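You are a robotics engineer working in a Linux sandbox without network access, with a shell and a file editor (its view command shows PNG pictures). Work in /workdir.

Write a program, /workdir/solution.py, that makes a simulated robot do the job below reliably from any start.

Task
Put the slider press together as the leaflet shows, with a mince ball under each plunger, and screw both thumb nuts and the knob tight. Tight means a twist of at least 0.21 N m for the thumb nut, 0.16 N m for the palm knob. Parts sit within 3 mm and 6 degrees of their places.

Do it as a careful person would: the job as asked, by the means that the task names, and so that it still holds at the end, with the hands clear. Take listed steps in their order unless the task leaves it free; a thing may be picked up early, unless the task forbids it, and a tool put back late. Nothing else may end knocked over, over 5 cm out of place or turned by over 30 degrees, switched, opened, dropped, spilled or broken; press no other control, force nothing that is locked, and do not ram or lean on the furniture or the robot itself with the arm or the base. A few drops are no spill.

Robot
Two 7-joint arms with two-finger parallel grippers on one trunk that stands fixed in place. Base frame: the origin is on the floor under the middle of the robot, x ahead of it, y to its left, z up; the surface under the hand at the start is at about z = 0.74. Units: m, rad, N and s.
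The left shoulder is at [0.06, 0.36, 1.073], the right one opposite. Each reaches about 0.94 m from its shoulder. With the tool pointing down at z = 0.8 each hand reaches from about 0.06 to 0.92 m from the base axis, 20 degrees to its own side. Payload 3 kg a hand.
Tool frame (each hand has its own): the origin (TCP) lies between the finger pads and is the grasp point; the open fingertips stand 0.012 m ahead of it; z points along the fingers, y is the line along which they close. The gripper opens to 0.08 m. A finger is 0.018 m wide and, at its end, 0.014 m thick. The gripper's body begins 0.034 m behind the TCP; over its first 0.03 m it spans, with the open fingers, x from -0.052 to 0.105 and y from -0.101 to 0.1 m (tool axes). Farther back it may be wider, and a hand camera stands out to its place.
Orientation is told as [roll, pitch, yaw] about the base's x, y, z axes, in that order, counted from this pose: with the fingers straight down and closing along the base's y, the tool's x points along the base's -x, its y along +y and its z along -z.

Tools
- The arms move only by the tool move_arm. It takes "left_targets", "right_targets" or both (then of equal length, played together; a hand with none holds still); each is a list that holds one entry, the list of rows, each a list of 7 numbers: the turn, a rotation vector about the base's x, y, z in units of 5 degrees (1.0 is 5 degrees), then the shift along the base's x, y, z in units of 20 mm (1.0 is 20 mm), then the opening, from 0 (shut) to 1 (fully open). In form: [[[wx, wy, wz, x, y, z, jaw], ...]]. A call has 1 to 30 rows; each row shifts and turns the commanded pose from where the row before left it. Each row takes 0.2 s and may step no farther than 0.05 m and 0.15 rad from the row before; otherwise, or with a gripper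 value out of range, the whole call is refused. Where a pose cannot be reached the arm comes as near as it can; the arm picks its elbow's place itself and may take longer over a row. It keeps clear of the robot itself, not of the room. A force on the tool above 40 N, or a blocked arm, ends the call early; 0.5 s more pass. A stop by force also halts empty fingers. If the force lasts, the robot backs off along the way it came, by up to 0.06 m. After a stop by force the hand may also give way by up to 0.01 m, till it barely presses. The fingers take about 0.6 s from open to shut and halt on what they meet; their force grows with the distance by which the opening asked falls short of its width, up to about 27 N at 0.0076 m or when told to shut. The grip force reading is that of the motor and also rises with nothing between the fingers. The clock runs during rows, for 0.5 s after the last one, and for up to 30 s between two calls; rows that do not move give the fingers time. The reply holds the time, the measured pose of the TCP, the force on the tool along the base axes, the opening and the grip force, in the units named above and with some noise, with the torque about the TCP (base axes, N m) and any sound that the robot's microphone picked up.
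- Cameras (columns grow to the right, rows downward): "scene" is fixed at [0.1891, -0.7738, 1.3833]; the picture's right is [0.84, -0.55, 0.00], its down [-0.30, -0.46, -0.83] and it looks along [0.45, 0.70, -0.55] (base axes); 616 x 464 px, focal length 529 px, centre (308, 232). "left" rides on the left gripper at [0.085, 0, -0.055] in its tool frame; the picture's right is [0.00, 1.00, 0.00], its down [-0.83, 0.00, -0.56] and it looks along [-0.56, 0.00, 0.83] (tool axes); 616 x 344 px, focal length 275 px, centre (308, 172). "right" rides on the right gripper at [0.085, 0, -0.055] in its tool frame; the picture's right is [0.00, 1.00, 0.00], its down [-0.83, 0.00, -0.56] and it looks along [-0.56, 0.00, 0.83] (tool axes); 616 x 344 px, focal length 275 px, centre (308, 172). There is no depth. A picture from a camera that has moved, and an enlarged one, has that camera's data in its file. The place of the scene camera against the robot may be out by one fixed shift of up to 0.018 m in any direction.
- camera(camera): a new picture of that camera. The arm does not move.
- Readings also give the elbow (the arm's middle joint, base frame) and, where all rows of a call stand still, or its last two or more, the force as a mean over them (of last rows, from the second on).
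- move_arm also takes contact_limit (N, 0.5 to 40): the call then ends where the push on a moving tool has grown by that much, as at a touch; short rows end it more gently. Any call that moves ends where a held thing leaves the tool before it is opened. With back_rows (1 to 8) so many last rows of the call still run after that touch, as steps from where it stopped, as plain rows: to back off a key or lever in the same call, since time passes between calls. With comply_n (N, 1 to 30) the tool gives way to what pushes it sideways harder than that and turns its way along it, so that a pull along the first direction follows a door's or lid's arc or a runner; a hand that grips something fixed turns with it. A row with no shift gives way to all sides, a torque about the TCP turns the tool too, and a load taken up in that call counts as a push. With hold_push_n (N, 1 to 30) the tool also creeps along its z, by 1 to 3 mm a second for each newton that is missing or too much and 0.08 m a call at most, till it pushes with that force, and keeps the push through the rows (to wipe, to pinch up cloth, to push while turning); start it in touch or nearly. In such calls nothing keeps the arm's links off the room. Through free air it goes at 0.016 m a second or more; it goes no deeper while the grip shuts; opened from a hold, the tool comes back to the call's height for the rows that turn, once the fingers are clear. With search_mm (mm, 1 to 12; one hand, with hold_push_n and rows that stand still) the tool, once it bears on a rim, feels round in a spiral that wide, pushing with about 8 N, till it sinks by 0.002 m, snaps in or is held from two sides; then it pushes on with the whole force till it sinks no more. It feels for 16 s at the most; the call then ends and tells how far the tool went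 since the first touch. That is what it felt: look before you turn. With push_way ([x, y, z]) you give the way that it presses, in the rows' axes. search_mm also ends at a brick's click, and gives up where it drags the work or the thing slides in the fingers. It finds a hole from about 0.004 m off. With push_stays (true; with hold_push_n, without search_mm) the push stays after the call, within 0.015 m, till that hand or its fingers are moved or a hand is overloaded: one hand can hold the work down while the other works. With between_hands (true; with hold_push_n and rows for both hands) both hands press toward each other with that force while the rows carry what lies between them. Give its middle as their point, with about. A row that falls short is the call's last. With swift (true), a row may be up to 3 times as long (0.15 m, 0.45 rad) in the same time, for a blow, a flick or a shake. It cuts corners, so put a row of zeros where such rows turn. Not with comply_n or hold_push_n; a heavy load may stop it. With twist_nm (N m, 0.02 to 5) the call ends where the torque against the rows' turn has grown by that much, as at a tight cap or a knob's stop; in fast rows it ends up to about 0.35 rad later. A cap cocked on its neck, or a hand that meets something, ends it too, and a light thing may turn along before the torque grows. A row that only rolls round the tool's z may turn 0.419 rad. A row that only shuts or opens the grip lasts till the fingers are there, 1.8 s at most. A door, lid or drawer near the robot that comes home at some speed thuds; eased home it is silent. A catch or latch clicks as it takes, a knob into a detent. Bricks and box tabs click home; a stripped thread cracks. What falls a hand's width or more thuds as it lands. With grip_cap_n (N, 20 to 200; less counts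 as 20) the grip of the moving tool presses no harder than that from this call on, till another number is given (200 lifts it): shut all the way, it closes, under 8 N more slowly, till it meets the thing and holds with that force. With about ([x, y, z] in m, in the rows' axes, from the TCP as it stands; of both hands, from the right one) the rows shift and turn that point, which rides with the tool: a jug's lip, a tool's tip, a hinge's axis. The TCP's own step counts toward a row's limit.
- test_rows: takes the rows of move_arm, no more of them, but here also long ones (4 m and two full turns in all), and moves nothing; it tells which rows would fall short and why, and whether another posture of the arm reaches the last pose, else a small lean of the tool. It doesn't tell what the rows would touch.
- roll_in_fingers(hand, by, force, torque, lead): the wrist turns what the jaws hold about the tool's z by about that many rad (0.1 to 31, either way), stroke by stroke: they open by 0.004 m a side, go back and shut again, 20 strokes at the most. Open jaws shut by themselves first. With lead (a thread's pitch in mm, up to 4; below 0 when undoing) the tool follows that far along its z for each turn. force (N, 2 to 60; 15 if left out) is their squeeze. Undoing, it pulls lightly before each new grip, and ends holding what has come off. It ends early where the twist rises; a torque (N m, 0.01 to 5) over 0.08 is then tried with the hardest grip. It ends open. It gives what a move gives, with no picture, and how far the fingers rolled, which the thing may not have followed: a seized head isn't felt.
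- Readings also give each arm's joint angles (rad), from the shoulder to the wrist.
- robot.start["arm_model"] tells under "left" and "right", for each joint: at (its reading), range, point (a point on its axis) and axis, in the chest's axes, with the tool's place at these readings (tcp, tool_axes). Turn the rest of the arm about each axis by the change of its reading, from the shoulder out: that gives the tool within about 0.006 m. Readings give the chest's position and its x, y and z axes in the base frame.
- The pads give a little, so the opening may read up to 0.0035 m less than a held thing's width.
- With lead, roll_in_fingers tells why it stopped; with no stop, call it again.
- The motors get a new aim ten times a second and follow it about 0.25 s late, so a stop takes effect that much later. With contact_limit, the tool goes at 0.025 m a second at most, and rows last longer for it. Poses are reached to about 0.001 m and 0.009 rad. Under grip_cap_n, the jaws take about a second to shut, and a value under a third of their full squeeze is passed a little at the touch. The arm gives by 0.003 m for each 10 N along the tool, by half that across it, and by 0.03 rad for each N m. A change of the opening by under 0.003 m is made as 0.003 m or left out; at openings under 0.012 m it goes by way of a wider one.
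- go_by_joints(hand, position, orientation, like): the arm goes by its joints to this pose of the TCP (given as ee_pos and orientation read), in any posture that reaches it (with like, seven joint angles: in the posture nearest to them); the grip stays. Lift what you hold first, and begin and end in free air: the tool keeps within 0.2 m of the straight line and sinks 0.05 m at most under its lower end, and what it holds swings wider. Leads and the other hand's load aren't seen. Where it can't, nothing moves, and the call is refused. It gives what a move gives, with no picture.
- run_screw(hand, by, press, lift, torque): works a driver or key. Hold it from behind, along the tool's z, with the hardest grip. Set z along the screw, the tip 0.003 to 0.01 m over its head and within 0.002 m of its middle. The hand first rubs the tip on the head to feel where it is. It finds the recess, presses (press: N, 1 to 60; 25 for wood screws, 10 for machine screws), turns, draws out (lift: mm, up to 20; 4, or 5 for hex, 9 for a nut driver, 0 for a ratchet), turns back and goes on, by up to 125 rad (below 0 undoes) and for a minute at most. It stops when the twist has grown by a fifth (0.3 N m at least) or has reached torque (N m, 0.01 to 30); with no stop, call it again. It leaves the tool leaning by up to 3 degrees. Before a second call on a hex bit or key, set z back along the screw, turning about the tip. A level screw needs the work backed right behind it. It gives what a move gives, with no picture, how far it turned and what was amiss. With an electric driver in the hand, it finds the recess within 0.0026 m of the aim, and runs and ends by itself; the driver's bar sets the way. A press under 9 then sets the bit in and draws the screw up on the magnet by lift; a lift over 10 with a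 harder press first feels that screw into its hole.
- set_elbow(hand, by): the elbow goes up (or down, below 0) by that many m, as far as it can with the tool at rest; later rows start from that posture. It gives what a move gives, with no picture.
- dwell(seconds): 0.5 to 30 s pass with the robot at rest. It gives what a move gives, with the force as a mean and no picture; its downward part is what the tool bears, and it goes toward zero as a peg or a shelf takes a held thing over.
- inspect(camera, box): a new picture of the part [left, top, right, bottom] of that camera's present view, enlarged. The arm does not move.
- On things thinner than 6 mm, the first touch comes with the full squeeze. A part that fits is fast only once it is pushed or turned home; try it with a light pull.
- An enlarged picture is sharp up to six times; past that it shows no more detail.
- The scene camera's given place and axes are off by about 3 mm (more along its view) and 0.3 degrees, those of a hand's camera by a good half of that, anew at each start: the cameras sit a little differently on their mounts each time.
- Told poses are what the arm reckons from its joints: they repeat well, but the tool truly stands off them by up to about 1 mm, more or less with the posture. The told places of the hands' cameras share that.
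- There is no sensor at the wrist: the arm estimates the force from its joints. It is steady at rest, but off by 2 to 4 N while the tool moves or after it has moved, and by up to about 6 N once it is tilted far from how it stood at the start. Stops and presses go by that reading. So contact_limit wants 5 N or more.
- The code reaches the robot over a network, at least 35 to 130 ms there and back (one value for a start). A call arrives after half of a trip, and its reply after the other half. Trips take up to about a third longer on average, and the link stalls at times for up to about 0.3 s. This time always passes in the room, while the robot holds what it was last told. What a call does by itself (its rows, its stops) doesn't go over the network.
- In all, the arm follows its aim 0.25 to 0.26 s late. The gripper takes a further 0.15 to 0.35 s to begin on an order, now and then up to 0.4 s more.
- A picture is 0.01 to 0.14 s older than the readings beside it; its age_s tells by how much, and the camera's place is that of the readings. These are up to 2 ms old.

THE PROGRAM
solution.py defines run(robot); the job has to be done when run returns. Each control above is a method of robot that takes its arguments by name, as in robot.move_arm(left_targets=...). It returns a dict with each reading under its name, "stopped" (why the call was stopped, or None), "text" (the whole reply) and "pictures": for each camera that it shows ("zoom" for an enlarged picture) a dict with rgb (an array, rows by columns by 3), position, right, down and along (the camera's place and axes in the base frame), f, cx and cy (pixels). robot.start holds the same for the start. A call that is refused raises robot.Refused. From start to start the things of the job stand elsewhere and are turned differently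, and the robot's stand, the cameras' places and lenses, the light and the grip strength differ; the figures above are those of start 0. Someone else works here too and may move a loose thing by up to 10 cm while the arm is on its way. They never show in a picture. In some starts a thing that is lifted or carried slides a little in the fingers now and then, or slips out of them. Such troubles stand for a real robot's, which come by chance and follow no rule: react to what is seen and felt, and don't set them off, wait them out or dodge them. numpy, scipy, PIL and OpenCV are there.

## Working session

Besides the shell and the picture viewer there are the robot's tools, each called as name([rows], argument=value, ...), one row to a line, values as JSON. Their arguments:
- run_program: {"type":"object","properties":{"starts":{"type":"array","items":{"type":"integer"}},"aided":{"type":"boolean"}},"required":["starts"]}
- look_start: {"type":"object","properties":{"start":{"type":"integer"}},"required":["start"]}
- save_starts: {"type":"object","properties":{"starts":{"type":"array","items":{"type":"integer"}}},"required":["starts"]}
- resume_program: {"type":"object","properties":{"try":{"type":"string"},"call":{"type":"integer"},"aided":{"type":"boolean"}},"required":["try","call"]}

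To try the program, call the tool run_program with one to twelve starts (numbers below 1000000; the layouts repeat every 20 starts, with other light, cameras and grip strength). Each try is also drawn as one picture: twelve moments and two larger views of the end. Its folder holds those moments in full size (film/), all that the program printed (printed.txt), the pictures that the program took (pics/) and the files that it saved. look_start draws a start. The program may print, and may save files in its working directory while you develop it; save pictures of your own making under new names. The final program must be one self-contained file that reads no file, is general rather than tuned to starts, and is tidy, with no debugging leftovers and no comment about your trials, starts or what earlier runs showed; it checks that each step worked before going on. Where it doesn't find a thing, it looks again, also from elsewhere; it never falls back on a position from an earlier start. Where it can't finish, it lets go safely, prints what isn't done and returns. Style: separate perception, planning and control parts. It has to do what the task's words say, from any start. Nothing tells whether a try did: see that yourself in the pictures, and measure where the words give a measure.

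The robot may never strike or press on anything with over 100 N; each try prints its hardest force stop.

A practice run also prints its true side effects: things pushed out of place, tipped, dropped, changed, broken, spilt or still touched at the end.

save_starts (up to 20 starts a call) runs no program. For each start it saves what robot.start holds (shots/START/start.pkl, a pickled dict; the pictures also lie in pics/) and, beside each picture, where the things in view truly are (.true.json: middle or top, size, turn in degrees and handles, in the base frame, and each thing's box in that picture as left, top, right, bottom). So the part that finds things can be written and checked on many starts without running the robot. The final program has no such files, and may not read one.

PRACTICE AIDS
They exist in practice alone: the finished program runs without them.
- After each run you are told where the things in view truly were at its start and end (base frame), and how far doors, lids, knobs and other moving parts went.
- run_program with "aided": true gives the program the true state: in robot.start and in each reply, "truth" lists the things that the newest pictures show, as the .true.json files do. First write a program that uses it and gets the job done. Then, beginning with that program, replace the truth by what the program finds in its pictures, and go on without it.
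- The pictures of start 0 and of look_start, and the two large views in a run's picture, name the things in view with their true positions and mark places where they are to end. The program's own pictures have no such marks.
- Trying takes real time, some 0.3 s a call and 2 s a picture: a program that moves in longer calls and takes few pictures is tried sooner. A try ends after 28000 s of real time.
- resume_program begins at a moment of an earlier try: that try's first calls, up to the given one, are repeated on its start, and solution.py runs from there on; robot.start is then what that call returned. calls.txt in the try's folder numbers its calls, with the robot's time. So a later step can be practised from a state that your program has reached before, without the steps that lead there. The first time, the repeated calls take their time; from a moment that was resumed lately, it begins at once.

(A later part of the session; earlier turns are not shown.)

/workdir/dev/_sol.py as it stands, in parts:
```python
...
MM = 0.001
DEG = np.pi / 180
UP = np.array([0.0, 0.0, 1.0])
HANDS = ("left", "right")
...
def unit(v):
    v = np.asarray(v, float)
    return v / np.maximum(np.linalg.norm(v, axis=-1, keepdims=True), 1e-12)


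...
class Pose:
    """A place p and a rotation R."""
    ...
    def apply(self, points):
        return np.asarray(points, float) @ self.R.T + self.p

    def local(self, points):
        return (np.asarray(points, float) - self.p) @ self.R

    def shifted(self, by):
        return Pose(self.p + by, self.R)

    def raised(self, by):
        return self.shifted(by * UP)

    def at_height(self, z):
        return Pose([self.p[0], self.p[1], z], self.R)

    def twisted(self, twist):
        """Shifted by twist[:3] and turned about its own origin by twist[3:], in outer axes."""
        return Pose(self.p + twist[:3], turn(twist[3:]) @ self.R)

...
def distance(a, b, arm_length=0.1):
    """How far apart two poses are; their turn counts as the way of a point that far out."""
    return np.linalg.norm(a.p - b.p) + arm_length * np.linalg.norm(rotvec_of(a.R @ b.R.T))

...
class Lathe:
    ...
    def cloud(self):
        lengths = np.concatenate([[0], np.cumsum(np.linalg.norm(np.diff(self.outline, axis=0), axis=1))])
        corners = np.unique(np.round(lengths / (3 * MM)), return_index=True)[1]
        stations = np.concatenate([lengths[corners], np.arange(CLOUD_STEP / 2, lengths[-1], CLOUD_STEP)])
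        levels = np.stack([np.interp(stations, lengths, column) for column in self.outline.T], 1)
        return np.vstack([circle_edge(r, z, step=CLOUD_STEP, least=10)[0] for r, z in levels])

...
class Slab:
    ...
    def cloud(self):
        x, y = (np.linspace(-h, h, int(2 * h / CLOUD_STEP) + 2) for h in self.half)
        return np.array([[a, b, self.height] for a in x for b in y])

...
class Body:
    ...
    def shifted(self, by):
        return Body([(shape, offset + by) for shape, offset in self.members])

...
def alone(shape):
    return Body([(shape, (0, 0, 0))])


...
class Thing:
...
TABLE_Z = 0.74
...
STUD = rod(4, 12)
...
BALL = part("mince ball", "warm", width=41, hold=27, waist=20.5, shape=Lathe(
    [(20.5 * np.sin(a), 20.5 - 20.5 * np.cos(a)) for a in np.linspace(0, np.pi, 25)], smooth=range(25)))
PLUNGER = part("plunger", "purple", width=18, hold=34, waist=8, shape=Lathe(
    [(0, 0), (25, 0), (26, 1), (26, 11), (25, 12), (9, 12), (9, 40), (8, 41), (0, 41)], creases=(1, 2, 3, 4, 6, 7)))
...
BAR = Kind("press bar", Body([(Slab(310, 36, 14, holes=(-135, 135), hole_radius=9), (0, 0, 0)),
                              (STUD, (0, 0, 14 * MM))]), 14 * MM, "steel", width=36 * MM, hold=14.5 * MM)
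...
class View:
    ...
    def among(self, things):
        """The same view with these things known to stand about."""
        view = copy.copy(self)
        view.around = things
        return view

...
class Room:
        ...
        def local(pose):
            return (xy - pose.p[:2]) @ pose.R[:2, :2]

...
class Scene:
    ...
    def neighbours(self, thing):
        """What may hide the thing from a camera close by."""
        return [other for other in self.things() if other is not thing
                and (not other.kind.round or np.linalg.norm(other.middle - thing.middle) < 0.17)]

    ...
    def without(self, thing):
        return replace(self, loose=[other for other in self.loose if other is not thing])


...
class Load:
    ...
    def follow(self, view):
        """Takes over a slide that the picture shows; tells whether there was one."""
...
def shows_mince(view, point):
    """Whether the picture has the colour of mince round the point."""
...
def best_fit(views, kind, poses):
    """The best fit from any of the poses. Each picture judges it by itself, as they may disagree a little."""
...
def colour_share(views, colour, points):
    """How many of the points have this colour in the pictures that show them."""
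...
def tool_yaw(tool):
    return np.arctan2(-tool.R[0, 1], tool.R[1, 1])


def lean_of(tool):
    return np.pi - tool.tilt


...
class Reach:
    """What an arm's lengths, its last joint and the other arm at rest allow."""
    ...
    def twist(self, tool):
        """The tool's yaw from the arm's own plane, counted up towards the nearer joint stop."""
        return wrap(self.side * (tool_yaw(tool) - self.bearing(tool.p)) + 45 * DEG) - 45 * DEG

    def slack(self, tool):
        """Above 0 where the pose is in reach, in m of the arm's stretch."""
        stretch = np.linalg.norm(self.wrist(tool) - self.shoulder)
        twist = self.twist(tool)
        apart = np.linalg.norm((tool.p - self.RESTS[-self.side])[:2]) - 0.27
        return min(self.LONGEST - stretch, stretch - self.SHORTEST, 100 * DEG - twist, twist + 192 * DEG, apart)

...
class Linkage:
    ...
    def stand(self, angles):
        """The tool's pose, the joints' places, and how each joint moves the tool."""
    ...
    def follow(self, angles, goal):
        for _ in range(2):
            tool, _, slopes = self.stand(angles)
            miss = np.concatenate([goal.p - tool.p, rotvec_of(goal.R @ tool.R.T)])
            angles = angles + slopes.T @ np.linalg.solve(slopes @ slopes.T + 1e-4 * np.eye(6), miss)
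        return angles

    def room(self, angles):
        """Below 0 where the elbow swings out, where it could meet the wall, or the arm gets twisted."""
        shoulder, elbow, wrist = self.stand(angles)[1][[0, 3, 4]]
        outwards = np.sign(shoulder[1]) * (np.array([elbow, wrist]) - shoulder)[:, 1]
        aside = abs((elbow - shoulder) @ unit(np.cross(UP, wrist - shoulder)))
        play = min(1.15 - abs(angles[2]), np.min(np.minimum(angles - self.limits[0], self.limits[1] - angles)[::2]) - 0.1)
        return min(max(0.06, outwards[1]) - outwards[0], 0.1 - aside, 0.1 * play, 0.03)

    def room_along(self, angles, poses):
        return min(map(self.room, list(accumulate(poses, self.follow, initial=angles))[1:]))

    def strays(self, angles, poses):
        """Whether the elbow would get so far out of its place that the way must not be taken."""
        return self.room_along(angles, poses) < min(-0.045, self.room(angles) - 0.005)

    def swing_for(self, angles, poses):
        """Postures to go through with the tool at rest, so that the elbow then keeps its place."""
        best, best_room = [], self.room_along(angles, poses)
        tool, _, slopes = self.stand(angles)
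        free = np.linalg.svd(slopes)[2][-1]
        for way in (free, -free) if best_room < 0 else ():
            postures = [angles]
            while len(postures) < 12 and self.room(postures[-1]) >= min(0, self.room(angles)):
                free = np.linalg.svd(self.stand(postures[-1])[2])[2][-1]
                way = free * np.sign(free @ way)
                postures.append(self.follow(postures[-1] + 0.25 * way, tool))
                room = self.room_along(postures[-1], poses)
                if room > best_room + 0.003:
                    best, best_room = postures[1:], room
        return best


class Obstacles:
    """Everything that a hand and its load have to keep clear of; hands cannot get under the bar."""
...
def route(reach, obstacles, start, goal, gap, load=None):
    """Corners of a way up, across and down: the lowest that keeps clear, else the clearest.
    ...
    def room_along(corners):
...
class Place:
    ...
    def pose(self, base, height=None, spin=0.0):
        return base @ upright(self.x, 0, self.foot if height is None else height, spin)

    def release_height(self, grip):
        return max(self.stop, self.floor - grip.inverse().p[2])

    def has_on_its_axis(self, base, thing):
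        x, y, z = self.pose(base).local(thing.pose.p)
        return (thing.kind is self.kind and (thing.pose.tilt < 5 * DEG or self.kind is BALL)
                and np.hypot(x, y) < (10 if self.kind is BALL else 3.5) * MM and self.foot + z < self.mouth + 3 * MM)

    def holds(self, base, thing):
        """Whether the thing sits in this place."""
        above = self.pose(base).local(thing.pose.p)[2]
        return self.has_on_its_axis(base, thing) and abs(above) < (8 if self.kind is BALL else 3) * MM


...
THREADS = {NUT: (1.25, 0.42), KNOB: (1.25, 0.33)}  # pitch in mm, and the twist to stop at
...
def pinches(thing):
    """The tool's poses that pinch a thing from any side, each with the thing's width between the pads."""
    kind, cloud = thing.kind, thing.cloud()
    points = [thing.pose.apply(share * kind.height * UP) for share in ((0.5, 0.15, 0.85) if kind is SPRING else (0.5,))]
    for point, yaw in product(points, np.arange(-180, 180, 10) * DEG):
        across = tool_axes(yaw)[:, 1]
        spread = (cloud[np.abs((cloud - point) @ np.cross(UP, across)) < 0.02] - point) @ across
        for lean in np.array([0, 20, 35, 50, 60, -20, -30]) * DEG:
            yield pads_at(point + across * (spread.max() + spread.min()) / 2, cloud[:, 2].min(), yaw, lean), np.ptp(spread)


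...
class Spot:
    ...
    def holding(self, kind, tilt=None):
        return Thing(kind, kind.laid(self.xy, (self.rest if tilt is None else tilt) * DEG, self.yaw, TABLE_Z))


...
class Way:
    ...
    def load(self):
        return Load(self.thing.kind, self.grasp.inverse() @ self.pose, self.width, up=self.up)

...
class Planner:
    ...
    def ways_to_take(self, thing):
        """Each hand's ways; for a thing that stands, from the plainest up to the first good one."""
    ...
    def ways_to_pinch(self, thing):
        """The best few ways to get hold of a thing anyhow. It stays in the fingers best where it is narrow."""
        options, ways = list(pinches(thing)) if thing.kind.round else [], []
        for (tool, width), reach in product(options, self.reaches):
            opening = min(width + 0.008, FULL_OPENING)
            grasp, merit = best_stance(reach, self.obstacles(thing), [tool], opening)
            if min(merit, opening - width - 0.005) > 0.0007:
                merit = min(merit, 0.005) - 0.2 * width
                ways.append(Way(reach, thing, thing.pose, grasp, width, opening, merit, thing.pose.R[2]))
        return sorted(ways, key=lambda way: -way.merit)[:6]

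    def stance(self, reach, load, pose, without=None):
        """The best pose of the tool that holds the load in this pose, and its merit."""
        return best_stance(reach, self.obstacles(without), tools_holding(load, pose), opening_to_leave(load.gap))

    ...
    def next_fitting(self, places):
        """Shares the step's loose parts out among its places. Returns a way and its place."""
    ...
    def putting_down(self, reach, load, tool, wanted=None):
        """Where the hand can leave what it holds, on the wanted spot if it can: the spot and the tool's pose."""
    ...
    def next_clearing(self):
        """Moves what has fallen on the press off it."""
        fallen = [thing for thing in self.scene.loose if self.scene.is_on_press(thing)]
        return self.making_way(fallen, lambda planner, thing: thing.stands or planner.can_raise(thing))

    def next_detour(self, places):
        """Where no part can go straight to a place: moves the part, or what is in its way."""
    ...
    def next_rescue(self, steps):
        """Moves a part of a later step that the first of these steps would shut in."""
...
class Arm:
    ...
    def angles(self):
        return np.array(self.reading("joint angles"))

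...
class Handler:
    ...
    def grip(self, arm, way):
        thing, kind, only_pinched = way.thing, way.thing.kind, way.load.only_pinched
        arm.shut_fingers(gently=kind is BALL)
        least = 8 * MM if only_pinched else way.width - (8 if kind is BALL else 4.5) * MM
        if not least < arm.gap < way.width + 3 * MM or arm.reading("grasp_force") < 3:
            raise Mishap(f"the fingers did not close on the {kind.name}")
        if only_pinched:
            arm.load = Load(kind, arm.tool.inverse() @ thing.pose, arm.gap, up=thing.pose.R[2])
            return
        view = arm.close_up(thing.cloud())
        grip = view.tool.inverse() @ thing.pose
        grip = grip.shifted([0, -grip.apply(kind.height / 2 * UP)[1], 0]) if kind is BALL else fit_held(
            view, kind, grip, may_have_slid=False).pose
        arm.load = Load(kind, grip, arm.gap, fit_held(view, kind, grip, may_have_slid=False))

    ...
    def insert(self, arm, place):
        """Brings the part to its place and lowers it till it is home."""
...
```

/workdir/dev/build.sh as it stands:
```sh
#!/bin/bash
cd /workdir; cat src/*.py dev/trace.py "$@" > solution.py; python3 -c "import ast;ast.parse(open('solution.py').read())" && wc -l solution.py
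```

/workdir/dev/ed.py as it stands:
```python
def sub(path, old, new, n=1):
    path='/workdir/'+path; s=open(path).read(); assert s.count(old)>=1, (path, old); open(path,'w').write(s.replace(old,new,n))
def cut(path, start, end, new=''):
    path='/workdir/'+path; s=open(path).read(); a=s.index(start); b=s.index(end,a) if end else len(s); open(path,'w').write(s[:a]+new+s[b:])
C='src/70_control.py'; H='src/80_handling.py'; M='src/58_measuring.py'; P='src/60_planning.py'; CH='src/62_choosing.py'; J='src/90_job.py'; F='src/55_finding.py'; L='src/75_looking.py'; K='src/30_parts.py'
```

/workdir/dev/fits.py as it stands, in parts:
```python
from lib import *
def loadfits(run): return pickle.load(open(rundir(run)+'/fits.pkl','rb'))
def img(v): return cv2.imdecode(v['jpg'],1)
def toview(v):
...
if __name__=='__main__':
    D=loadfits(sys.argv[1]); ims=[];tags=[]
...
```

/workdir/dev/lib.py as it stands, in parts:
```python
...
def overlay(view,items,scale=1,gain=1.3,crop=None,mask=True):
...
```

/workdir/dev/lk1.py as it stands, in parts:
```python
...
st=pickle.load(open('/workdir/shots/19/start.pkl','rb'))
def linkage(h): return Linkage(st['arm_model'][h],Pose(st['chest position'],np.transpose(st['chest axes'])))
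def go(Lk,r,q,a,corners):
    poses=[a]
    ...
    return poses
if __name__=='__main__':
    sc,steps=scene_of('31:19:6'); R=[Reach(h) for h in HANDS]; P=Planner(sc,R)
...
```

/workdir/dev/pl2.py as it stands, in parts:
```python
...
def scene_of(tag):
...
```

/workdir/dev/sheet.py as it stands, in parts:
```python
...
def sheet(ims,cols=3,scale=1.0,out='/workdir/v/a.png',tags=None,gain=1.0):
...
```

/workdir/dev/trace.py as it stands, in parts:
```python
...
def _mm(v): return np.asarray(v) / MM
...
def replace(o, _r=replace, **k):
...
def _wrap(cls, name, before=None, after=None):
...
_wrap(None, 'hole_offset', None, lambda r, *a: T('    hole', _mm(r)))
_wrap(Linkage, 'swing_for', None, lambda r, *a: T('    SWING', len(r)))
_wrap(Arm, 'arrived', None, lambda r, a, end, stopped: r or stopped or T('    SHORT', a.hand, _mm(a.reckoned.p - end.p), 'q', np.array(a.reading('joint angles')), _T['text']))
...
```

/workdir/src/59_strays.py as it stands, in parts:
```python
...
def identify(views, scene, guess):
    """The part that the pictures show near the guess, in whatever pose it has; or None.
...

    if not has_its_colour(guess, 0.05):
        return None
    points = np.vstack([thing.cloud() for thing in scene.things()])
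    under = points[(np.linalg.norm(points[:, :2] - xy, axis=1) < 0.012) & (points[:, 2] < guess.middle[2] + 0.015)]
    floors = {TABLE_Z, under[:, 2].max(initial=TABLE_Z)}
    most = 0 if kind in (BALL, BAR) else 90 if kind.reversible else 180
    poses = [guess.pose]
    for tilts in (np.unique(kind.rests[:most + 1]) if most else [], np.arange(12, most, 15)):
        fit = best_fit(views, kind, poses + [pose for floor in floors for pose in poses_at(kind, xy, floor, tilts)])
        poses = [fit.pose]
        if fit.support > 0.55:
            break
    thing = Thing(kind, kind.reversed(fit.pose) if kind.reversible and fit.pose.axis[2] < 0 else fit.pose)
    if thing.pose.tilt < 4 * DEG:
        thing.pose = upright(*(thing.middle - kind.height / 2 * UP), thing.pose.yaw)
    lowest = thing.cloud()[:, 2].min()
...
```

```bash
cd /workdir; python3 - <<'E'
import json,glob
for s in range(20):
    T={}
    for f in glob.glob(f'shots/{s}/pics/*.true.json'):
        d=json.load(open(f)); d=d if isinstance(d,list) else d.get('things',d)
        for t in d: T[(t['name'],round(t['centre'][0],2),round(t['centre'][1],2))]=1
    import numpy as np
    near=[(n,x,y,round(float(np.hypot(x-.06,abs(y)-.36)),2)) for n,x,y in T if np.hypot(x-.06,abs(y)-.36)<0.36]
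    print(s,near)
E
grep -n "PUTDOWN\|TAKE" runs/031_start19/trace.txt | cut -c1-120 | sed -n 1,40p; sed -n 345,358p runs/031_start19/trace.txt | cut -c1-160
```

```text
0 [('mince ball', 0.39, -0.32, 0.33), ('lifter disc', 0.41, 0.42, 0.36)]
1 [('plunger', 0.31, 0.21, 0.29)]
2 [('lifter disc', 0.27, 0.1, 0.33), ('lifter disc', 0.37, 0.21, 0.34), ('guide bush', 0.31, -0.31, 0.25)]
3 []
4 [('guide bush', 0.4, -0.27, 0.35)]
5 [('lifter disc', 0.37, 0.29, 0.32), ('plunger', 0.36, 0.2, 0.34)]
6 [('plunger', 0.36, 0.31, 0.3), ('guide bush', 0.36, 0.21, 0.34)]
7 [('plunger', 0.39, 0.29, 0.34), ('mince ball', 0.38, -0.32, 0.32)]
8 [('mince ball', 0.35, -0.37, 0.29), ('guide bush', 0.38, 0.38, 0.32)]
9 [('mince ball', 0.41, -0.42, 0.36), ('lifter disc', 0.34, 0.41, 0.28), ('lifter disc', 0.31, 0.18, 0.31), ('mince ball', 0.36, -0.28, 0.31), ('plunger', 0.31, 0.29, 0.26), ('guide bush', 0.31, -0.19, 0.3)]
10 [('lifter disc', 0.24, 0.13, 0.29), ('mince ball', 0.29, -0.11, 0.34), ('mince ball', 0.28, -0.39, 0.22), ('plunger', 0.38, 0.27, 0.33), ('lifter disc', 0.28, 0.27, 0.24), ('guide bush', 0.32, 0.15, 0.33)]
11 [('plunger', 0.3, 0.16, 0.31), ('lifter disc', 0.4, 0.3, 0.35), ('mince ball', 0.32, -0.42, 0.27), ('plunger', 0.33, 0.38, 0.27)]
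12 [('lifter disc', 0.38, 0.31, 0.32)]
13 [('plunger', 0.4, 0.26, 0.35), ('press spring', 0.37, -0.23, 0.34)]
14 [('lifter disc', 0.3, 0.12, 0.34), ('mince ball', 0.32, -0.48, 0.29), ('plunger', 0.33, 0.35, 0.27), ('lifter disc', 0.37, 0.25, 0.33), ('mince ball', 0.29, -0.35, 0.23), ('guide bush', 0.26, -0.13, 0.3)]
15 [('lifter disc', 0.41, 0.44, 0.36), ('mince ball', 0.38, -0.38, 0.32), ('lifter disc', 0.38, 0.31, 0.32)]
16 [('lifter disc', 0.26, 0.09, 0.34), ('mince ball', 0.36, -0.47, 0.32), ('lifter disc', 0.38, 0.35, 0.32), ('mince ball', 0.23, -0.4, 0.17), ('guide bush', 0.36, 0.23, 0.33)]
17 [('lifter disc', 0.25, 0.37, 0.19), ('mince ball', 0.26, -0.13, 0.3), ('plunger', 0.37, 0.39, 0.31), ('plunger', 0.24, 0.25, 0.21)]
18 [('mould ring', 0.28, 0.13, 0.32), ('mould ring', 0.4, 0.25, 0.36), ('lifter disc', 0.33, 0.35, 0.27)]
19 [('mince ball', 0.35, -0.42, 0.3), ('plunger', 0.31, 0.25, 0.27), ('mince ball', 0.34, -0.16, 0.34), ('lifter disc', 0.32, 0.41, 0.26), ('guide bush', 0.41, 0.34, 0.35)]
2:[41 56] TAKE disc left [440.4 531.5 740. ] yaw22 lean0 tilt0
18:[81 121] TAKE disc left [321.5 411.4 740. ] yaw-150 lean15 tilt0
37:[107 154] TAKE disc left [513.2 262.7 739.3] yaw-0 lean15 tilt0
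58:[132 183] TAKE disc left [429.8 225.3 740. ] yaw-22 lean0 tilt0
77:[158 211] TAKE bar left [427.3 -14.1 740. ] yaw-90 lean0 tilt0
84:[190 255] TAKE ring left [568.1 226.1 740. ] yaw-45 lean0 tilt0
104:[236 322] TAKE ring left [566.6 367.7 740. ] yaw-0 lean0 tilt0
122:[258 353] TAKE ring left [750.1 410.1 740. ] yaw7 lean0 tilt0
144:[285 383] TAKE ring right [347.8   1.3 769.2] yaw67 lean30 tilt90
156:[299 406] PUTDOWN ring (array([370., -50.]), 0)
175:[327 446] TAKE ring right [374.9 -48.3 738. ] yaw45 lean0 tilt0
197:[354 484] TAKE ball right [ 342.2 -157.9  740. ] yaw38 lean0 tilt0
220:[402 550] TAKE ball right [ 355.2 -419.7  740. ] yaw-15 lean0 tilt0
238:[430 586] TAKE ball right [ 536.3 -295.   746.5] yaw7 lean0 tilt0
254:[454 613] TAKE ball right [411.9 -86.2 738.8] yaw-0 lean0 tilt0
273:[481 640] TAKE plunger left [654.2 118.  740. ] yaw-128 lean0 tilt0
292:[504 670] TAKE plunger left [688.7 260.6 740. ] yaw-7 lean0 tilt0
311:[547 725] TAKE plunger left [588.6  29.4 757.2] yaw0 lean15 tilt0
321:[559 766] PUTDOWN plunger (array([650.,  30.]), 0)
327:[567 775] TAKE plunger right [648.5  30.4 740. ] yaw158 lean0 tilt0
346:[590 805] TAKE plunger left [313.6 255.8 740. ] yaw-165 lean15 tilt0
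372:[617 843] PUTDOWN plunger None
382:[647 878] TAKE plunger left [330.2 250.  739.3] yaw-23 lean0 tilt0
396:[660 895] PUTDOWN plunger None
426:[710 944] TAKE plunger left [330.7 250.7 739.2] yaw-22 lean0 tilt0
440:[724 962] PUTDOWN plunger None
474:[775 1014] TAKE plunger left [332.  249.3 739.9] yaw-22 lean0 tilt0
484:[786 1032] PUTDOWN plunger (array([370.,  50.]), 0)
501:[805 1051] TAKE plunger right [368.7  49.8 739.9] yaw53 lean0 tilt0
523:[832 1080] TAKE spring right [ 793.1 -221.1  740. ] yaw13 lean0 tilt0
542:[858 1111] TAKE spring right [ 696.4 -421.2  740. ] yaw-3 lean0 tilt0
[590 805]     SEATED plunger true-[0.4 0.5 2.3] tilt0
[590 805] TAKE plunger left [313.6 255.8 740. ] yaw-165 lean15 tilt0
[591 807]     SWING 3
[592 808]     go_b r [540.6 -84.8 169.1] F [-0.5  1.8  0. ] Tz0.01 gap25.9 gf0 
[593 809]     go_b r [540.7 -84.9 169.1] F [-0.4  1.4  0.6] Tz0.03 gap25.9 gf0 
[594 810]     go_b r [540.7 -85.  169. ] F [-0.4  1.5  1. ] Tz-0.08 gap25.9 gf0 
[596 814]     SWING 1
[597 816]     go_b l [416.8 378.4 361.1] F [0.5 1.6 0.9] Tz0.07 gap25.9 gf0 
[600 822]     fit#102 part plunger sup0.69 n454 d [ 0.4 -0.4  0.4] rot [0. 0. 0.]
[602 825]     move l [313.8 254.5  34.9] F [2.4 1.8 1.2] Tz0.03 gap31.7 gf0 
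[602 825]     feel short-0.1 drift [ -0.2   0.  -27.3]
[603 825]     fit#103 part plunger sup0.69 n856 d [-0.3 -0.   0.6] rot [0. 0. 0.]
[605 827]     lineup 2 [0.6 0.3 0.3] [ 0.1  0.2 -0.2] yaw-165
[606 828]     move l [312.5 254.1  35. ] F [2.  1.9 0.5] Tz0.09 gap17.3 gf40 
```

```bash
cd /workdir/dev; cat > lk2.py <<'E'
from lk1 import *
sc,steps=scene_of('31:19:5'); R=[Reach(h) for h in HANDS]
sc.loose=[t for t in sc.loose if t.kind is not PLUNGER or t.pose.p[0]<.35]; sc.done+= [p for p in steps[3][:2] if p not in sc.done]
P=Planner(sc,R)
places=[p for p in steps[3] if p not in sc.done]; w,pl=P.next_fitting(places); r=w.reach; Lk=linkage(r.hand)
print(w.grasp.p,tool_yaw(w.grasp)/DEG,lean_of(w.grasp)/DEG,r.slack(w.grasp),[(round(tool_yaw(x.grasp)/DEG),round(lean_of(x.grasp)/DEG),x.reach.hand,round(x.merit,4)) for x in P.ways_to_take(w.thing)])
q=np.array(st[r.hand+'_joint angles']); t=Lk.stand(q)[0]
for c in ([r.rest],[w.grasp.raised(.06),w.grasp.raised(.02)]):
    poses=go(Lk,r,q,t,c); sw=Lk.swing_for(q,poses); q=sw[-1] if sw else q
    for p in poses: q=Lk.follow(q,p)
    t=poses[-1]; print(len(sw),q,Lk.room(q))
sc2=sc.without(w.thing); stance,_=Planner(sc2,R).stance(r,w.load,pl.pose(sc.base,pl.release_height(w.load.grip)))
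print(stance.p,tool_yaw(stance)/DEG)
goal=stance.raised(pl.mouth+.022+.04-pl.stop)
cs=route(r,Obstacles(sc2),t,goal,w.width,w.load)
for c in cs: print(c.p,round(tool_yaw(c)/DEG))
poses=go(Lk,r,q,t,cs+[stance]); sw=Lk.swing_for(q,poses); print(len(sw),Lk.room_along(q,poses)); q=sw[-1] if sw else q
for p in poses:
    q=Lk.follow(q,p); print(p.p,round(tool_yaw(p)/DEG),q,Lk.stand(q)[1][3],round(Lk.room(q),3))
E
python3 lk2.py 2>&1 | cut -c1-250 | head -60
```

```text
[0.31 0.26 0.78] -165.0 15.000000000000009 0.041193016931897586 [(-165, 15, 'left', np.float64(0.0097))]
0 [ 0.   -0.61 -0.05  2.58 -0.03  1.18 -0.03] 0.03
2 [ 0.7   0.05 -0.3   2.94  0.47  0.4  -2.93] 0.03
[0.55 0.07 0.84] 42.9915855186019
[0.31 0.26 0.81] -165
[0.49 0.12 0.81] -11
[0.49 0.12 0.81] -11
[0.44 0.09 0.87] 20
[0.55 0.07 0.92] 43
[0.55 0.07 0.92] 43
9 -0.07644908419005653
[0.31 0.26 0.8 ] -165 [-0.87  0.13  1.15  2.95  0.05  0.36 -2.64] [0.17 0.37 1.38] 0.0
[0.31 0.26 0.81] -165 [-1.04  0.04  1.39  2.95  0.28  0.41 -2.8 ] [0.14 0.34 1.39] -0.024
[0.32 0.25 0.81] -157 [-1.    0.08  1.33  2.94  0.25  0.39 -2.65] [0.15 0.35 1.39] -0.018
[0.33 0.24 0.81] -150 [-0.95  0.12  1.26  2.92  0.23  0.37 -2.51] [0.16 0.36 1.38] -0.011
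[0.34 0.24 0.81] -142 [-0.89  0.15  1.21  2.91  0.24  0.34 -2.39] [0.17 0.37 1.38] -0.006
[0.35 0.23 0.81] -134 [-0.84  0.17  1.16  2.89  0.26  0.3  -2.28] [0.17 0.37 1.38] -0.001
[0.36 0.22 0.81] -127 [-0.79  0.19  1.12  2.88  0.28  0.27 -2.16] [0.18 0.38 1.38] 0.003
[0.37 0.22 0.81] -119 [-0.74  0.21  1.08  2.87  0.32  0.23 -2.05] [0.19 0.38 1.37] 0.007
[0.37 0.21 0.81] -111 [-0.68  0.23  1.04  2.85  0.35  0.19 -1.94] [0.19 0.38 1.37] 0.011
[0.38 0.2  0.81] -103 [-0.62  0.25  0.99  2.84  0.38  0.14 -1.83] [0.2  0.37 1.37] 0.016
[0.39 0.2  0.81] -96 [-0.55  0.26  0.95  2.83  0.42  0.1  -1.71] [0.2  0.37 1.37] 0.02
[0.4  0.19 0.81] -88 [-0.47  0.27  0.9   2.81  0.46  0.06 -1.6 ] [0.21 0.36 1.36] 0.025
[0.41 0.18 0.81] -80 [-0.39  0.28  0.84  2.79  0.5   0.02 -1.48] [0.21 0.36 1.36] 0.03
[0.42 0.17 0.81] -73 [-0.29  0.29  0.77  2.77  0.54 -0.02 -1.37] [0.22 0.35 1.36] 0.03
[0.43 0.17 0.81] -65 [-0.17  0.3   0.69  2.74  0.59 -0.05 -1.25] [0.22 0.33 1.36] 0.03
[0.43 0.16 0.81] -57 [-0.04  0.3   0.59  2.71  0.63 -0.07 -1.13] [0.22 0.32 1.35] 0.03
[0.44 0.15 0.81] -50 [ 0.12  0.31  0.46  2.68  0.68 -0.09 -1.  ] [0.22 0.3  1.35] 0.03
[0.45 0.15 0.81] -42 [ 0.3   0.31  0.31  2.65  0.72 -0.09 -0.87] [0.22 0.29 1.35] 0.03
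[0.46 0.14 0.81] -34 [ 0.5   0.32  0.14  2.61  0.76 -0.08 -0.73] [0.21 0.26 1.35] 0.03
[0.47 0.13 0.81] -26 [ 0.71  0.34 -0.05  2.58  0.78 -0.05 -0.58] [0.2  0.24 1.34] 0.03
[0.48 0.13 0.81] -19 [ 0.91  0.38 -0.23  2.54  0.78 -0.02 -0.41] [0.19 0.22 1.34] 0.03
[0.49 0.12 0.81] -11 [ 1.08  0.42 -0.39  2.51  0.77  0.03 -0.23] [0.18 0.2  1.33] 0.03
[0.49 0.12 0.81] -11 [ 1.08  0.42 -0.39  2.51  0.77  0.03 -0.23] [0.18 0.2  1.33] 0.03
[0.47 0.11 0.82] -3 [ 1.35  0.41 -0.63  2.54  0.72  0.09  0.01] [0.15 0.19 1.34] 0.028
[0.46 0.11 0.84] 4 [ 1.61  0.41 -0.86  2.56  0.66  0.17  0.25] [0.12 0.18 1.34] 0.007
[0.45 0.1  0.85] 12 [ 1.84  0.43 -1.07  2.58  0.61  0.26  0.46] [0.09 0.18 1.34] -0.012
[0.44 0.09 0.87] 20 [ 2.03  0.46 -1.24  2.58  0.58  0.35  0.65] [0.06 0.18 1.34] -0.029
[0.48 0.09 0.89] 28 [ 1.97  0.54 -1.25  2.46  0.59  0.48  0.75] [0.06 0.16 1.33] -0.045
[0.51 0.08 0.9 ] 35 [ 1.89  0.62 -1.25  2.32  0.59  0.61  0.85] [0.07 0.14 1.32] -0.055
[0.55 0.07 0.92] 43 [ 1.79  0.69 -1.23  2.18  0.59  0.74  0.96] [0.09 0.13 1.3 ] -0.061
[0.55 0.07 0.92] 43 [ 1.79  0.69 -1.23  2.18  0.59  0.74  0.96] [0.09 0.13 1.3 ] -0.061
[0.55 0.07 0.88] 43 [ 1.71  0.73 -1.13  2.18  0.65  0.67  0.94] [0.1  0.11 1.29] -0.062
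[0.55 0.07 0.84] 43 [ 1.64  0.78 -1.03  2.17  0.71  0.61  0.91] [0.11 0.1  1.27] -0.061
```

```bash
cd /workdir; ls runs | tr '\n' ' '; ls /tmp/scene_* | tr '\n' ' '; for d in runs/*; do [ -f $d/fits.pkl ] && echo -n "$(basename $d) "; done; sed -n 1,25p dev/cov.py
```

```text
002_start2 003_start0 004_start0 005_start0 005_start1 005_start10 005_start11 005_start2 005_start3 005_start4 005_start5 005_start6 005_start7 005_start8 005_start9 006_start0 007_start0 008_start10 009_start0 010_start0 011_start0 011_start1 011_start12 011_start2 012_start0 012_start13 012_start14 012_start15 012_start3 012_start4 013_start0 014_start0 015_start0 016_start0 017_start0 018_start0 019_start15 020_start0 020_start1 020_start2 020_start3 021_start10 021_start11 021_start16 021_start17 021_start18 021_start19 021_start4 021_start5 021_start6 021_start7 021_start8 021_start9 022_start19 022_start8 023_start17 024_start1 024_start2 024_start3 024_start7 025_start22 025_start24 025_start25 025_start28 025_start33 026_start0 026_start12 026_start13 026_start6 027_start7 028_start7 029_start12 030_start0 031_start11 031_start14 031_start19 031_start8 /tmp/scene_21_10_0.pkl /tmp/scene_21_11_0.pkl /tmp/scene_21_16_0.pkl /tmp/scene_21_17_0.pkl /tmp/scene_21_18_0.pkl /tmp/scene_21_19_0.pkl /tmp/scene_21_4_0.pkl /tmp/scene_21_5_0.pkl /tmp/scene_21_8_0.pkl /tmp/scene_21_9_0.pkl /tmp/scene_24_3_0.pkl /tmp/scene_26_0_0.pkl /tmp/scene_26_12_0.pkl /tmp/scene_26_12_10.pkl /tmp/scene_26_12_12.pkl /tmp/scene_26_13_0.pkl /tmp/scene_26_6_0.pkl /tmp/scene_31_19_-1.pkl /tmp/scene_31_19_2.pkl /tmp/scene_31_19_5.pkl /tmp/scene_31_19_6.pkl 006_start0 009_start0 011_start0 011_start1 011_start12 011_start2 012_start0 012_start13 012_start14 012_start15 012_start3 012_start4 015_start0 016_start0 021_start10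 021_start11 021_start16 021_start17 021_start18 021_start19 021_start4 021_start5 021_start8 021_start9 024_start1 024_start2 024_start3 024_start7 025_start22 025_start24 025_start25 025_start28 025_start33 026_start0 026_start12 026_start13 026_start6 031_start11 031_start14 031_start19 031_start8 from pl2 import *
import multiprocessing as mp
def case(a):
    tag,ki,seed=a
    sc,steps=scene_of(tag); rng=np.random.default_rng(seed*10+ki); kind=steps[ki][0].kind
    sc.done=[p for s in steps[:ki] for p in s]+steps[ki][:rng.integers(len(steps[ki]))]
    sc.loose=[t for t in sc.loose if any(t.kind is s[0].kind for s in steps[ki+1:])]
    rests=[r for r in np.unique(kind.rests)] if kind is not BALL else [0]
    side=[r for r in rests if 10<r<170 and (kind.rests==r).sum()>8]
    for _ in range(500):
        tilt=rng.choice(side) if side and rng.random()<.7 and kind is not DISC else rng.choice([0,rests[-1] if (kind.rests==rests[-1]).sum()>8 and not kind.reversible else 0])
        yaw=rng.uniform(0,2*np.pi) if tilt!=90 or rng.random()<.5 else sc.base.yaw+rng.choice([0,np.pi])+rng.normal(0,.05)
        on=rng.random()<.2
        xy=sc.base.apply([rng.uniform(-.2,.2),rng.uniform(-.12,.12),0])[:2]
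        l=np.abs(sc.base.local([*xy,0]))
        if on and not (l[0]<.15 and l[1]<.04): continue
        t=Thing(kind,kind.laid(xy,tilt*DEG,yaw,TABLE_Z+(.0185 if on else 0)))
        pts=np.vstack([o.cloud() for o in sc.things()]); pts=pts[pts[:,2]>TABLE_Z+(.02 if on else 0)]
        c=t.cloud(); d=np.linalg.norm(c[::3,None]-pts[np.linalg.norm(pts[:,:2]-xy,axis=1)<.1],axis=2).min(initial=1)
        lc=sc.base.local(c)
        if not on and np.all(np.abs(lc[:,:2])<[.16,.05],1).any(): continue
        if on and np.hypot(l[0]%.08 if l[0]%.08<.04 else l[0]%.08-.08,l[1])<.03+kind.girth/2 and ki>1 and l[0]<.12: continue
        if .004<d<(1 if on else .012): break
    sc.loose.append(t); l=sc.base.local(t.middle); t0=time.time(); n=0
    R=[Reach(h) for h in HANDS]; places=[p for p in steps[ki] if p not in sc.done]
```

```bash
cd /workdir/dev; cat > lk3.py <<'E'
from lk1 import *
import multiprocessing as mp
TAGS='26:0 24:1 24:2 24:3 21:4 21:5 26:6 24:7 21:8 21:9 21:10 21:11 26:12 26:13 31:14 21:16 21:17 21:18 21:19'.split()
def plan(tag):
    fn=f'/tmp/legs_{tag.replace(":","_")}.pkl'
    if os.path.exists(fn) and not os.environ.get('NEW'): return pickle.load(open(fn,'rb'))
    sc,steps=scene_of(tag); R=[Reach(h) for h in HANDS]; at={r.hand:r.rest for r in R}; legs=[]
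    def travel(r,goal,gap,load,then,name):
        for o in R:
            if o is not r and distance(at[o.hand],o.rest)>.02:
                legs.append((o.hand,'rest',route(o,Obstacles(sc),at[o.hand],o.rest,.05),[])); at[o.hand]=o.rest
        legs.append((r.hand,name,route(r,Obstacles(sc),at[r.hand],goal,gap,load),then)); at[r.hand]=goal
    def plain(r,*c): legs.append((r.hand,'plain',list(c),[])); at[r.hand]=c[-1]
    for step in steps:
        for n in range(12):
            places=[p for p in step if p not in sc.done]
            if not places: break
            P=Planner(sc,R); f=None
            mv=P.next_clearing() or P.next_rescue([places]+steps[steps.index(step)+1:])
            if not mv:
                f=P.next_fitting(places)
                if not f: mv=P.next_detour(places)
            if not (f or mv): print('STUCK',tag); sc.done+=places; break
            w=(f or mv)[0]; r=w.reach; nm=w.thing.kind.name.split()[-1]
            travel(r,w.grasp.at_height(max(w.thing.cloud()[:,2].max(),w.grasp.p[2])+.05),w.opening,None,[w.grasp],'take '+nm); plain(r,w.grasp,w.grasp.raised(.02)); sc.loose.remove(w.thing)
            P=Planner(sc,R)
            if f:
                p=f[1]; s,_=P.stance(r,w.load,p.pose(sc.base,p.release_height(w.load.grip)))
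                travel(r,s.raised(p.mouth+.022+.04*(p.mouth<.1)-p.release_height(w.load.grip)),w.width,w.load,[s],'fit '+nm); plain(r,s,s.raised(.04)); sc.done.append(p)
            else:
                spot,s=P.putting_down(r,w.load,at[r.hand],mv[1]); travel(r,s.raised(.025),w.width,w.load,[s],'park '+nm); plain(r,s,s.raised(.04)); sc.loose.append(spot.holding(w.thing.kind))
    pickle.dump(legs,open(fn,'wb')); return legs
def sim(tag):
    legs=plan(tag); out=[]; nsw=0
    Lk={h:linkage(h) for h in HANDS}; R={h:Reach(h) for h in HANDS}; q={h:np.array(st[h+'_joint angles']) for h in HANDS}; at={h:Lk[h].stand(q[h])[0] for h in HANDS}
    def run(h,cs):
        qs=list(accumulate(go(Lk[h],R[h],0,at[h],cs),Lk[h].follow,initial=q[h])); q[h]=qs[-1]; at[h]=cs[-1]; return qs
    for h in HANDS: run(h,[R[h].rest])
    for h,name,cs,then in legs:
        L=Lk[h]
        if name!='plain' and L.room_along(q[h],go(L,R[h],0,at[h],cs+then))<0:
            run(h,cs[:1]); sw=L.swing_for(q[h],go(L,R[h],0,at[h],cs+then)); nsw+=len(sw)
            if sw: q[h]=sw[-1]
        if name!='plain':
            poses=go(L,R[h],0,at[h],cs+then); qs=np.array(list(accumulate(poses,L.follow,initial=q[h]))); room=L.room_along(q[h],poses)
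            if room<-.02: out.append(f"{name}{h[0].upper()} room{room:.3f} ey{max(abs(L.stand(x)[1][3][1]) for x in qs):.2f} q3:{np.abs(qs[:,2]).max():.1f} q5:{np.abs(qs[:,4]).max():.1f} turn{R[h].twist(cs[-1])/DEG-R[h].twist(at[h])/DEG:.0f}"+('*' if L.strays(q[h],poses) else ''))
        run(h,cs)
    return f'{tag} sw{nsw} '+' | '.join(out)
if __name__=='__main__':
    with mp.Pool(2) as p:
        for s in p.imap(sim,TAGS): print(s,flush=True)
E
time python3 lk3.py 2>&1 | cut -c1-420 | head -60
```

```text
26:0 sw4 
24:1 sw14 park springR room-0.030 ey0.41 q3:0.6 q5:0.8 turn91
24:2 sw13 
24:3 sw8 
21:4 sw0 
21:5 sw2 
26:6 sw5 
24:7 sw12 
21:8 sw6 
21:9 sw9 
21:10 sw15 
21:11 sw18 
26:12 sw4 
26:13 sw2 
31:14 sw25 restL room-0.038 ey0.36 q3:0.3 q5:3.1 turn-95 | take knobL room-0.039 ey0.36 q3:0.8 q5:3.2 turn5
21:16 sw17 
21:17 sw18 
21:18 sw7 
21:19 sw19 fit plungerL room-0.062 ey0.36 q3:1.3 q5:0.8 turn216*
real	4m47.813s
user	9m14.231s
sys	0m1.444s
```

```bash
cd /workdir; python3 - <<'E'
import sys; sys.path.insert(0,'dev')
from ed import *
cut(P,'    def room(self, angles):','    def swing_for','''    def room(self, angles, sway=0.1):
        """Below 0 where the elbow swings out towards the wall or sways too far, or the arm gets twisted."""
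        shoulder, elbow, wrist = self.stand(angles)[1][[0, 3, 4]]
        outwards = np.sign(shoulder[1]) * (np.array([elbow, wrist]) - shoulder)[:, 1]
        aside = abs((elbow - shoulder) @ unit(np.cross(UP, wrist - shoulder)))
        play = min(1.15 - abs(angles[2]), np.min(np.minimum(angles - self.limits[0], self.limits[1] - angles)[::2]) - 0.1)
        return min(max(0.06, outwards[1]) - outwards[0], sway - aside, 0.1 * play, 0.03)

    def room_along(self, angles, poses, sway=0.1):
        return min(self.room(posture, sway) for posture in list(accumulate(poses, self.follow, initial=angles))[1:])

    def strays(self, angles, poses):
        """Whether the elbow would get so far out of its place that the way must not be taken."""
        return self.room_along(angles, poses, np.inf) < min(-0.045, self.room(angles, np.inf) - 0.005)

''')
E
grep -n "STUDY\|STUDIED\|MISHAP\|SURVEY" runs/031_start14/trace.txt | tail -24 | cut -c1-220; cd dev; python3 - <<'E' 2>&1 | cut -c1-200
from pl2 import *
sc,steps=scene_of('31:14:-1'); R=[Reach(h) for h in HANDS]; P=Planner(sc,R)
for t in sc.loose:
    if t.kind is BALL: print(t.middle, sc.base.local(t.middle), len(P.ways_to_take(t)), len(P.ways_to_pinch(t)))
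print([(p.kind.name,p.x) for p in sc.done])
E
```

```text
220:[390 664]     STUDIED (array([ 531.4, -511.1,  771.6]), 0, 'true-[-0.4  0.1  1.4] tilt180')
251:[426 720] MISHAP INJECTED drop of mince ball at [ 458. -122.  913.]
255:[449 747] SURVEY base [ 457.5 -123.   738.7] -88.6 missing {} [] guesses [('ball', [559, -330, 768]), ('ball', [460, -120, 810]), ('ball', [466, -60, 760])]
256:[449 747] STUDY ball [ 559.3 -329.6  768.5]
262:[461 770]     STUDIED None
263:[461 770] STUDY ball [ 460. -120.  810.]
266:[470 780]     STUDIED (array([ 450.7, -126.6,  815. ]), 0, 'true-[  9.3   7.6 -25. ] tilt46')
299:[519 880] MISHAP no hand can bring a mince ball to its place
302:[541 937] SURVEY base [ 457.4 -122.6  739. ] -88.6 missing {} [] guesses []
303:[541 937] MISHAP no hand can bring a mince ball to its place
309:[563 991] SURVEY base [ 457.6 -122.9  739. ] -88.6 missing {} [] guesses []
310:[563 991] MISHAP no hand can bring a mince ball to its place
311:[582 1042] SURVEY base [ 457.6 -123.1  739. ] -88.6 missing {} [] guesses []
312:[582 1042] MISHAP no hand can bring a mince ball to its place
316:[603 1095] SURVEY base [ 457.4 -122.4  739. ] -88.6 missing {} [] guesses []
317:[603 1095] MISHAP no hand can bring a mince ball to its place
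320:[623 1145] SURVEY base [ 457.4 -122.9  739. ] -88.6 missing {} [] guesses []
321:[623 1145] MISHAP no hand can bring a mince ball to its place
322:[642 1195] SURVEY base [ 457.6 -123.   739. ] -88.6 missing {} [] guesses []
323:[642 1195] MISHAP no hand can bring a mince ball to its place
324:[661 1245] SURVEY base [ 457.3 -122.5  739. ] -88.6 missing {} [] guesses []
325:[661 1245] MISHAP no hand can bring a mince ball to its place
331:[683 1298] SURVEY base [ 457.5 -122.6  739. ] -88.6 missing {} [] guesses []
332:[683 1298] MISHAP no hand can bring a mince ball to its place
[ 0.4643 -0.122   0.815 ] [-0.0004  0.0068  0.076 ] 0 0
[('lifter disc', 0.0), ('lifter disc', -0.08), ('lifter disc', 0.08), ('mould ring', 0.0), ('mould ring', -0.08), ('mould ring', 0.08), ('mince ball', 0.0), ('mince ball', -0.08)]
```

```bash
cd /workdir; sed -n 255,302p runs/031_start14/trace.txt | grep -v "fit#\|move \|lineup" | cut -c1-200
```

```text
[449 747] SURVEY base [ 457.5 -123.   738.7] -88.6 missing {} [] guesses [('ball', [559, -330, 768]), ('ball', [460, -120, 810]), ('ball', [466, -60, 760])]
[449 747] STUDY ball [ 559.3 -329.6  768.5]
[456 761]     SWING 2
[457 763]     go_b r [ 574.1 -330.2  132. ] F [-2.  -0.3  1.3] Tz-0.07 gap80.1 gf0 
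[458 764]     go_b r [ 574.1 -330.1  132. ] F [-0.4 -0.5  0.7] Tz0.00 gap80.1 gf0 
[461 770]     best sup0.17 n392 tilt0
[461 770]     best sup0.16 n402 tilt0
[461 770]     STUDIED None
[461 770] STUDY ball [ 460. -120.  810.]
[470 780]     best sup0.35 n322 tilt0
[470 780]     best sup0.43 n301 tilt0
[470 780]     STUDIED (array([ 450.7, -126.6,  815. ]), 0, 'true-[  9.3   7.6 -25. ] tilt46')
[470 780] TAKE ball right [ 287.5 -353.1  740. ] yaw-0 lean30 tilt0
[475 807]     feel short0.1 drift [ -0.1   0.1 -31.1]
[481 813] INSERT ball 0.0
[490 823]     feel short0.8 drift [ -0.5  -0.3 -21.4]
[493 826]     SEATED ball true-[2.4 4.1 0. ] tilt46
[493 826] TAKE ball right [ 672.9 -417.6  740. ] yaw-7 lean0 tilt0
[498 859]     feel short0.1 drift [ -0.3   0.1 -32.9]
[504 865] INSERT ball -0.08
[516 878]     feel short0.0 drift [ -0.1   0.4 -14.4]
[519 880]     SEATED ball true-[ 1.1 -0.3  0.5] tilt0
[519 880] MISHAP no hand can bring a mince ball to its place
[520 911]     SWING 1
[521 912]     go_b r [459.2 -42.6 147.1] F [-1.6 -0.5  1.6] Tz0.08 gap45.9 gf0 
[541 937] SURVEY base [ 457.4 -122.6  739. ] -88.6 missing {} [] guesses []
```

```bash
cd /workdir/dev; cat > id3.py <<'E'
from pl2 import *
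D=loadfits('31:14'); S=[s for s in D['studies'] if s['call']==470][0]
views=[toview(v) for v in S['views']]
k=[i for i,s in enumerate(D['surveys']) if s['views'][-1]['call']<=449][-1]
sc,steps=scene_of(f'31:14:{k}')
g=Thing(BALL,steps[2][0].pose(sc.base))
vs=[v.among(sc.neighbours(g)) for v in views]
inner=g.middle+.7*(g.cloud()-g.middle)
print(colour_share(vs,'warm',inner),[shows_mince(v,g.pose.apply(BALL.height*UP)) for v in vs])
f=best_fit(vs,BALL,[g.pose]); print(f.support,f.count,f.pose.p-g.pose.p)
sheet([overlay(v,[(BALL.body,g.pose)],mask=False) for v in views],3,.7)
E
python3 id3.py 2>&1 | tail -5 | cut -c1-200
```

```text
0.9616490891658677 [np.True_, np.True_, np.True_]
0.7287509033756872 310 [ 0.0038  0.0044 -0.0015]
```

View /workdir/v/a.png

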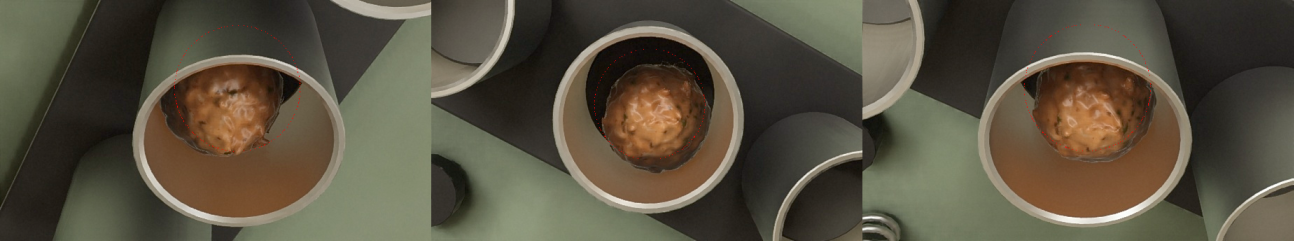

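```bash
cd /workdir; python3 - <<'E'
import sys; sys.path.insert(0,'dev')
from ed import *
sub('src/59_strays.py','if most else [], np','if most else [0], np')
sub(CH,'''        return self.has_on_its_axis(base, thing) and abs(above) < (8 if self.kind is BALL else 3) * MM''','''        slack = 0.03 if self.kind is BALL else 4.5 * MM if self.kind in THREADS else 3 * MM
        return self.has_on_its_axis(base, thing) and abs(above) < slack''')
E
cd dev; cat >> id3.py <<'E'
t=identify(views,sc,Thing(BALL,Pose(*S['guess']))); print(t and t.middle)
E
python3 id3.py 2>&1 | tail -3 | cut -c1-200; sed -n 76,84p ../runs/031_start19/trace.txt | cut -c1-200; grep -n "STUDY\|STUDIED\|MISHAP" ../runs/031_start19/trace.txt | tail -20 | cut -c1-200
```

```text
0.9616490891658677 [np.True_, np.True_, np.True_]
0.7287509033756872 310 [ 0.0038  0.0044 -0.0015]
[ 0.4613 -0.1186  0.7877]
[158 211]     SEATED disc true-[-1.3 -1.9  0. ] tilt0
[158 211] TAKE bar left [427.3 -14.1 740. ] yaw-90 lean0 tilt0
[161 218]     fit#27 part bar sup0.09 n336 d [-5.8  0.9 -0.1] rot [ 0.  -0.  -0.3]
[161 218] MISHAP the press bar is not where it was
[181 240] SURVEY base [543.7  -6.8 740. ] 87.8 missing {} [] guesses [('bar', [451, 31, 747])]
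[181 240] STUDY bar [451.3  30.8 747. ]
[190 255]     best sup0.94 n1458 tilt0
[190 255]     STUDIED (array([450.5,  31.4, 744.4]), 0, 'true-[-0.5 -0.4  8.6] tilt0')
[190 255] TAKE ring left [568.1 226.1 740. ] yaw-45 lean0 tilt0
161:[306 416] STUDY ring [370. -50. 773.]
174:[327 446]     STUDIED (array([374.9, -48.3, 771. ]), 0, 'true-[-0.9 -1.7  2. ] tilt0')
207:[367 502] MISHAP INJECTED drop of mince ball at [514. -27. 902.]
212:[389 527] STUDY ball [412.  -87.6 760.5]
219:[402 550]     STUDIED (array([411.9, -86.2, 759.3]), 0, 'true-[-0.9 -1.8  0.7] tilt46')
304:[517 685] MISHAP INJECTED drop of plunger at [555. -55. 912.]
308:[538 707] STUDY plunger [596.  24. 766.]
310:[547 725]     STUDIED (array([588.6,  29.4, 777.7]), 0, 'true-[-0.6 -2.4  1.3] tilt0')
370:[616 842] MISHAP the left arm cannot follow its way
394:[659 894] MISHAP the left arm cannot follow its way
438:[723 960] MISHAP the left arm cannot follow its way
561:[884 1143] MISHAP no hand can bring a press bar to its place
565:[905 1169] MISHAP no hand can bring a press bar to its place
570:[925 1191] MISHAP no hand can bring a press bar to its place
572:[944 1212] MISHAP no hand can bring a press bar to its place
579:[966 1237] MISHAP no hand can bring a press bar to its place
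581:[985 1257] MISHAP no hand can bring a press bar to its place
583:[1004 1278] MISHAP no hand can bring a press bar to its place
589:[1025 1301] MISHAP no hand can bring a press bar to its place
591:[1044 1321] MISHAP no hand can bring a press bar to its place
```

```bash
cd /workdir; python3 - <<'E'
import sys; sys.path.insert(0,'dev')
from ed import *
sub(CH,'''    """The tool's poses that pinch a thing from any side, each with the thing's width between the pads."""
''','''    """The tool's poses that pinch a thing, or the bar's stud, from any side, each with the width between the pads."""
    if thing.kind is BAR:
        thing = Thing(replace(BAR, body=alone(STUD)), thing.pose @ Pose(BAR.height * UP))
''')
sub(CH,'''list(pinches(thing)) if thing.kind.round else [], []
        for (tool, width), reach in product(options, self.reaches):''','''XX
        for (tool, width), reach in product(pinches(thing), self.reaches):''')
sub(CH,'options, ways = XX','ways = []')
sub(H,'least = 8 * MM if only_pinched else','least = min(8 * MM, way.width / 2) if only_pinched else')
E
cd dev; cat > t.py <<'E'
from pl2 import *
for gap in (0.025,0.003):
    sc,steps=scene_of('31:19:-1'); sc.base=sc.base.at_height(TABLE_Z)
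    for t in sc.loose:
        if t.kind is BAR: t.pose=t.pose.at_height(TABLE_Z).shifted([.025-gap,0,0])
    print(play(sc,steps))
E
python3 t.py 2>&1 | tail -5 | cut -c1-400
```

```text
[DETOUR bar l lean20 [0.45 0.03]t0->[ 0.41 -0.01]t0/0] barR(3,13.6) busR busL nutR nutL [DETOUR knob r lean15 [ 0.31 -0.34]t0->[ 0.37 -0.41]t0/0] knoR t5/4.2
[DETOUR bar r lean30 [0.47 0.03]t0->[0.39 0.03]t0/0] barL busR busL nutR nutL [DETOUR knob r lean15 [ 0.31 -0.34]t0->[ 0.37 -0.41]t0/0] knoR t6/4.6
```

```bash
cd /workdir; python3 - <<'E'
import sys; sys.path.insert(0,'dev')
from ed import *
sub('dev/trace.py',"_wrap(Linkage, 'swing_for', None, lambda r, *a: T('    SWING', len(r)))","""_wrap(Linkage, 'swing_for', None, lambda r, l, q, p: T('    SWING', len(r), 'q', q, 'room%.3f' % l.room_along(r[-1] if r else q, p)))
_wrap(Linkage, 'strays', None, lambda r, l, q, p: r and T('    STRAYS', q.round(2).tolist(), [(_mm(x.p).round().tolist(), round(tool_yaw(x) / DEG)) for x in p[::3]]))""")
E
dev/build.sh; cat dev/ev.sh
```

```text
2645 solution.py
#!/bin/bash
# events of all starts of a run
for d in /workdir/runs/$1_start*; do echo "== $(basename $d)"; grep -E "left the tool|SLID|thud|MISHAP|ASTRAY|TAKE|PUTDOWN|SHORT|passed its limit|Traceback" $d/trace.txt | sed 's/stopped in //; s/  */ /g; s/F \[[^]]*\] Tz[-0-9.]* //' | cut -c1-${3:-150} | awk '/TAKE/{t=$0;next}{if(t!=""){print t;t=""} print}' | head -${2:-14}; done
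```

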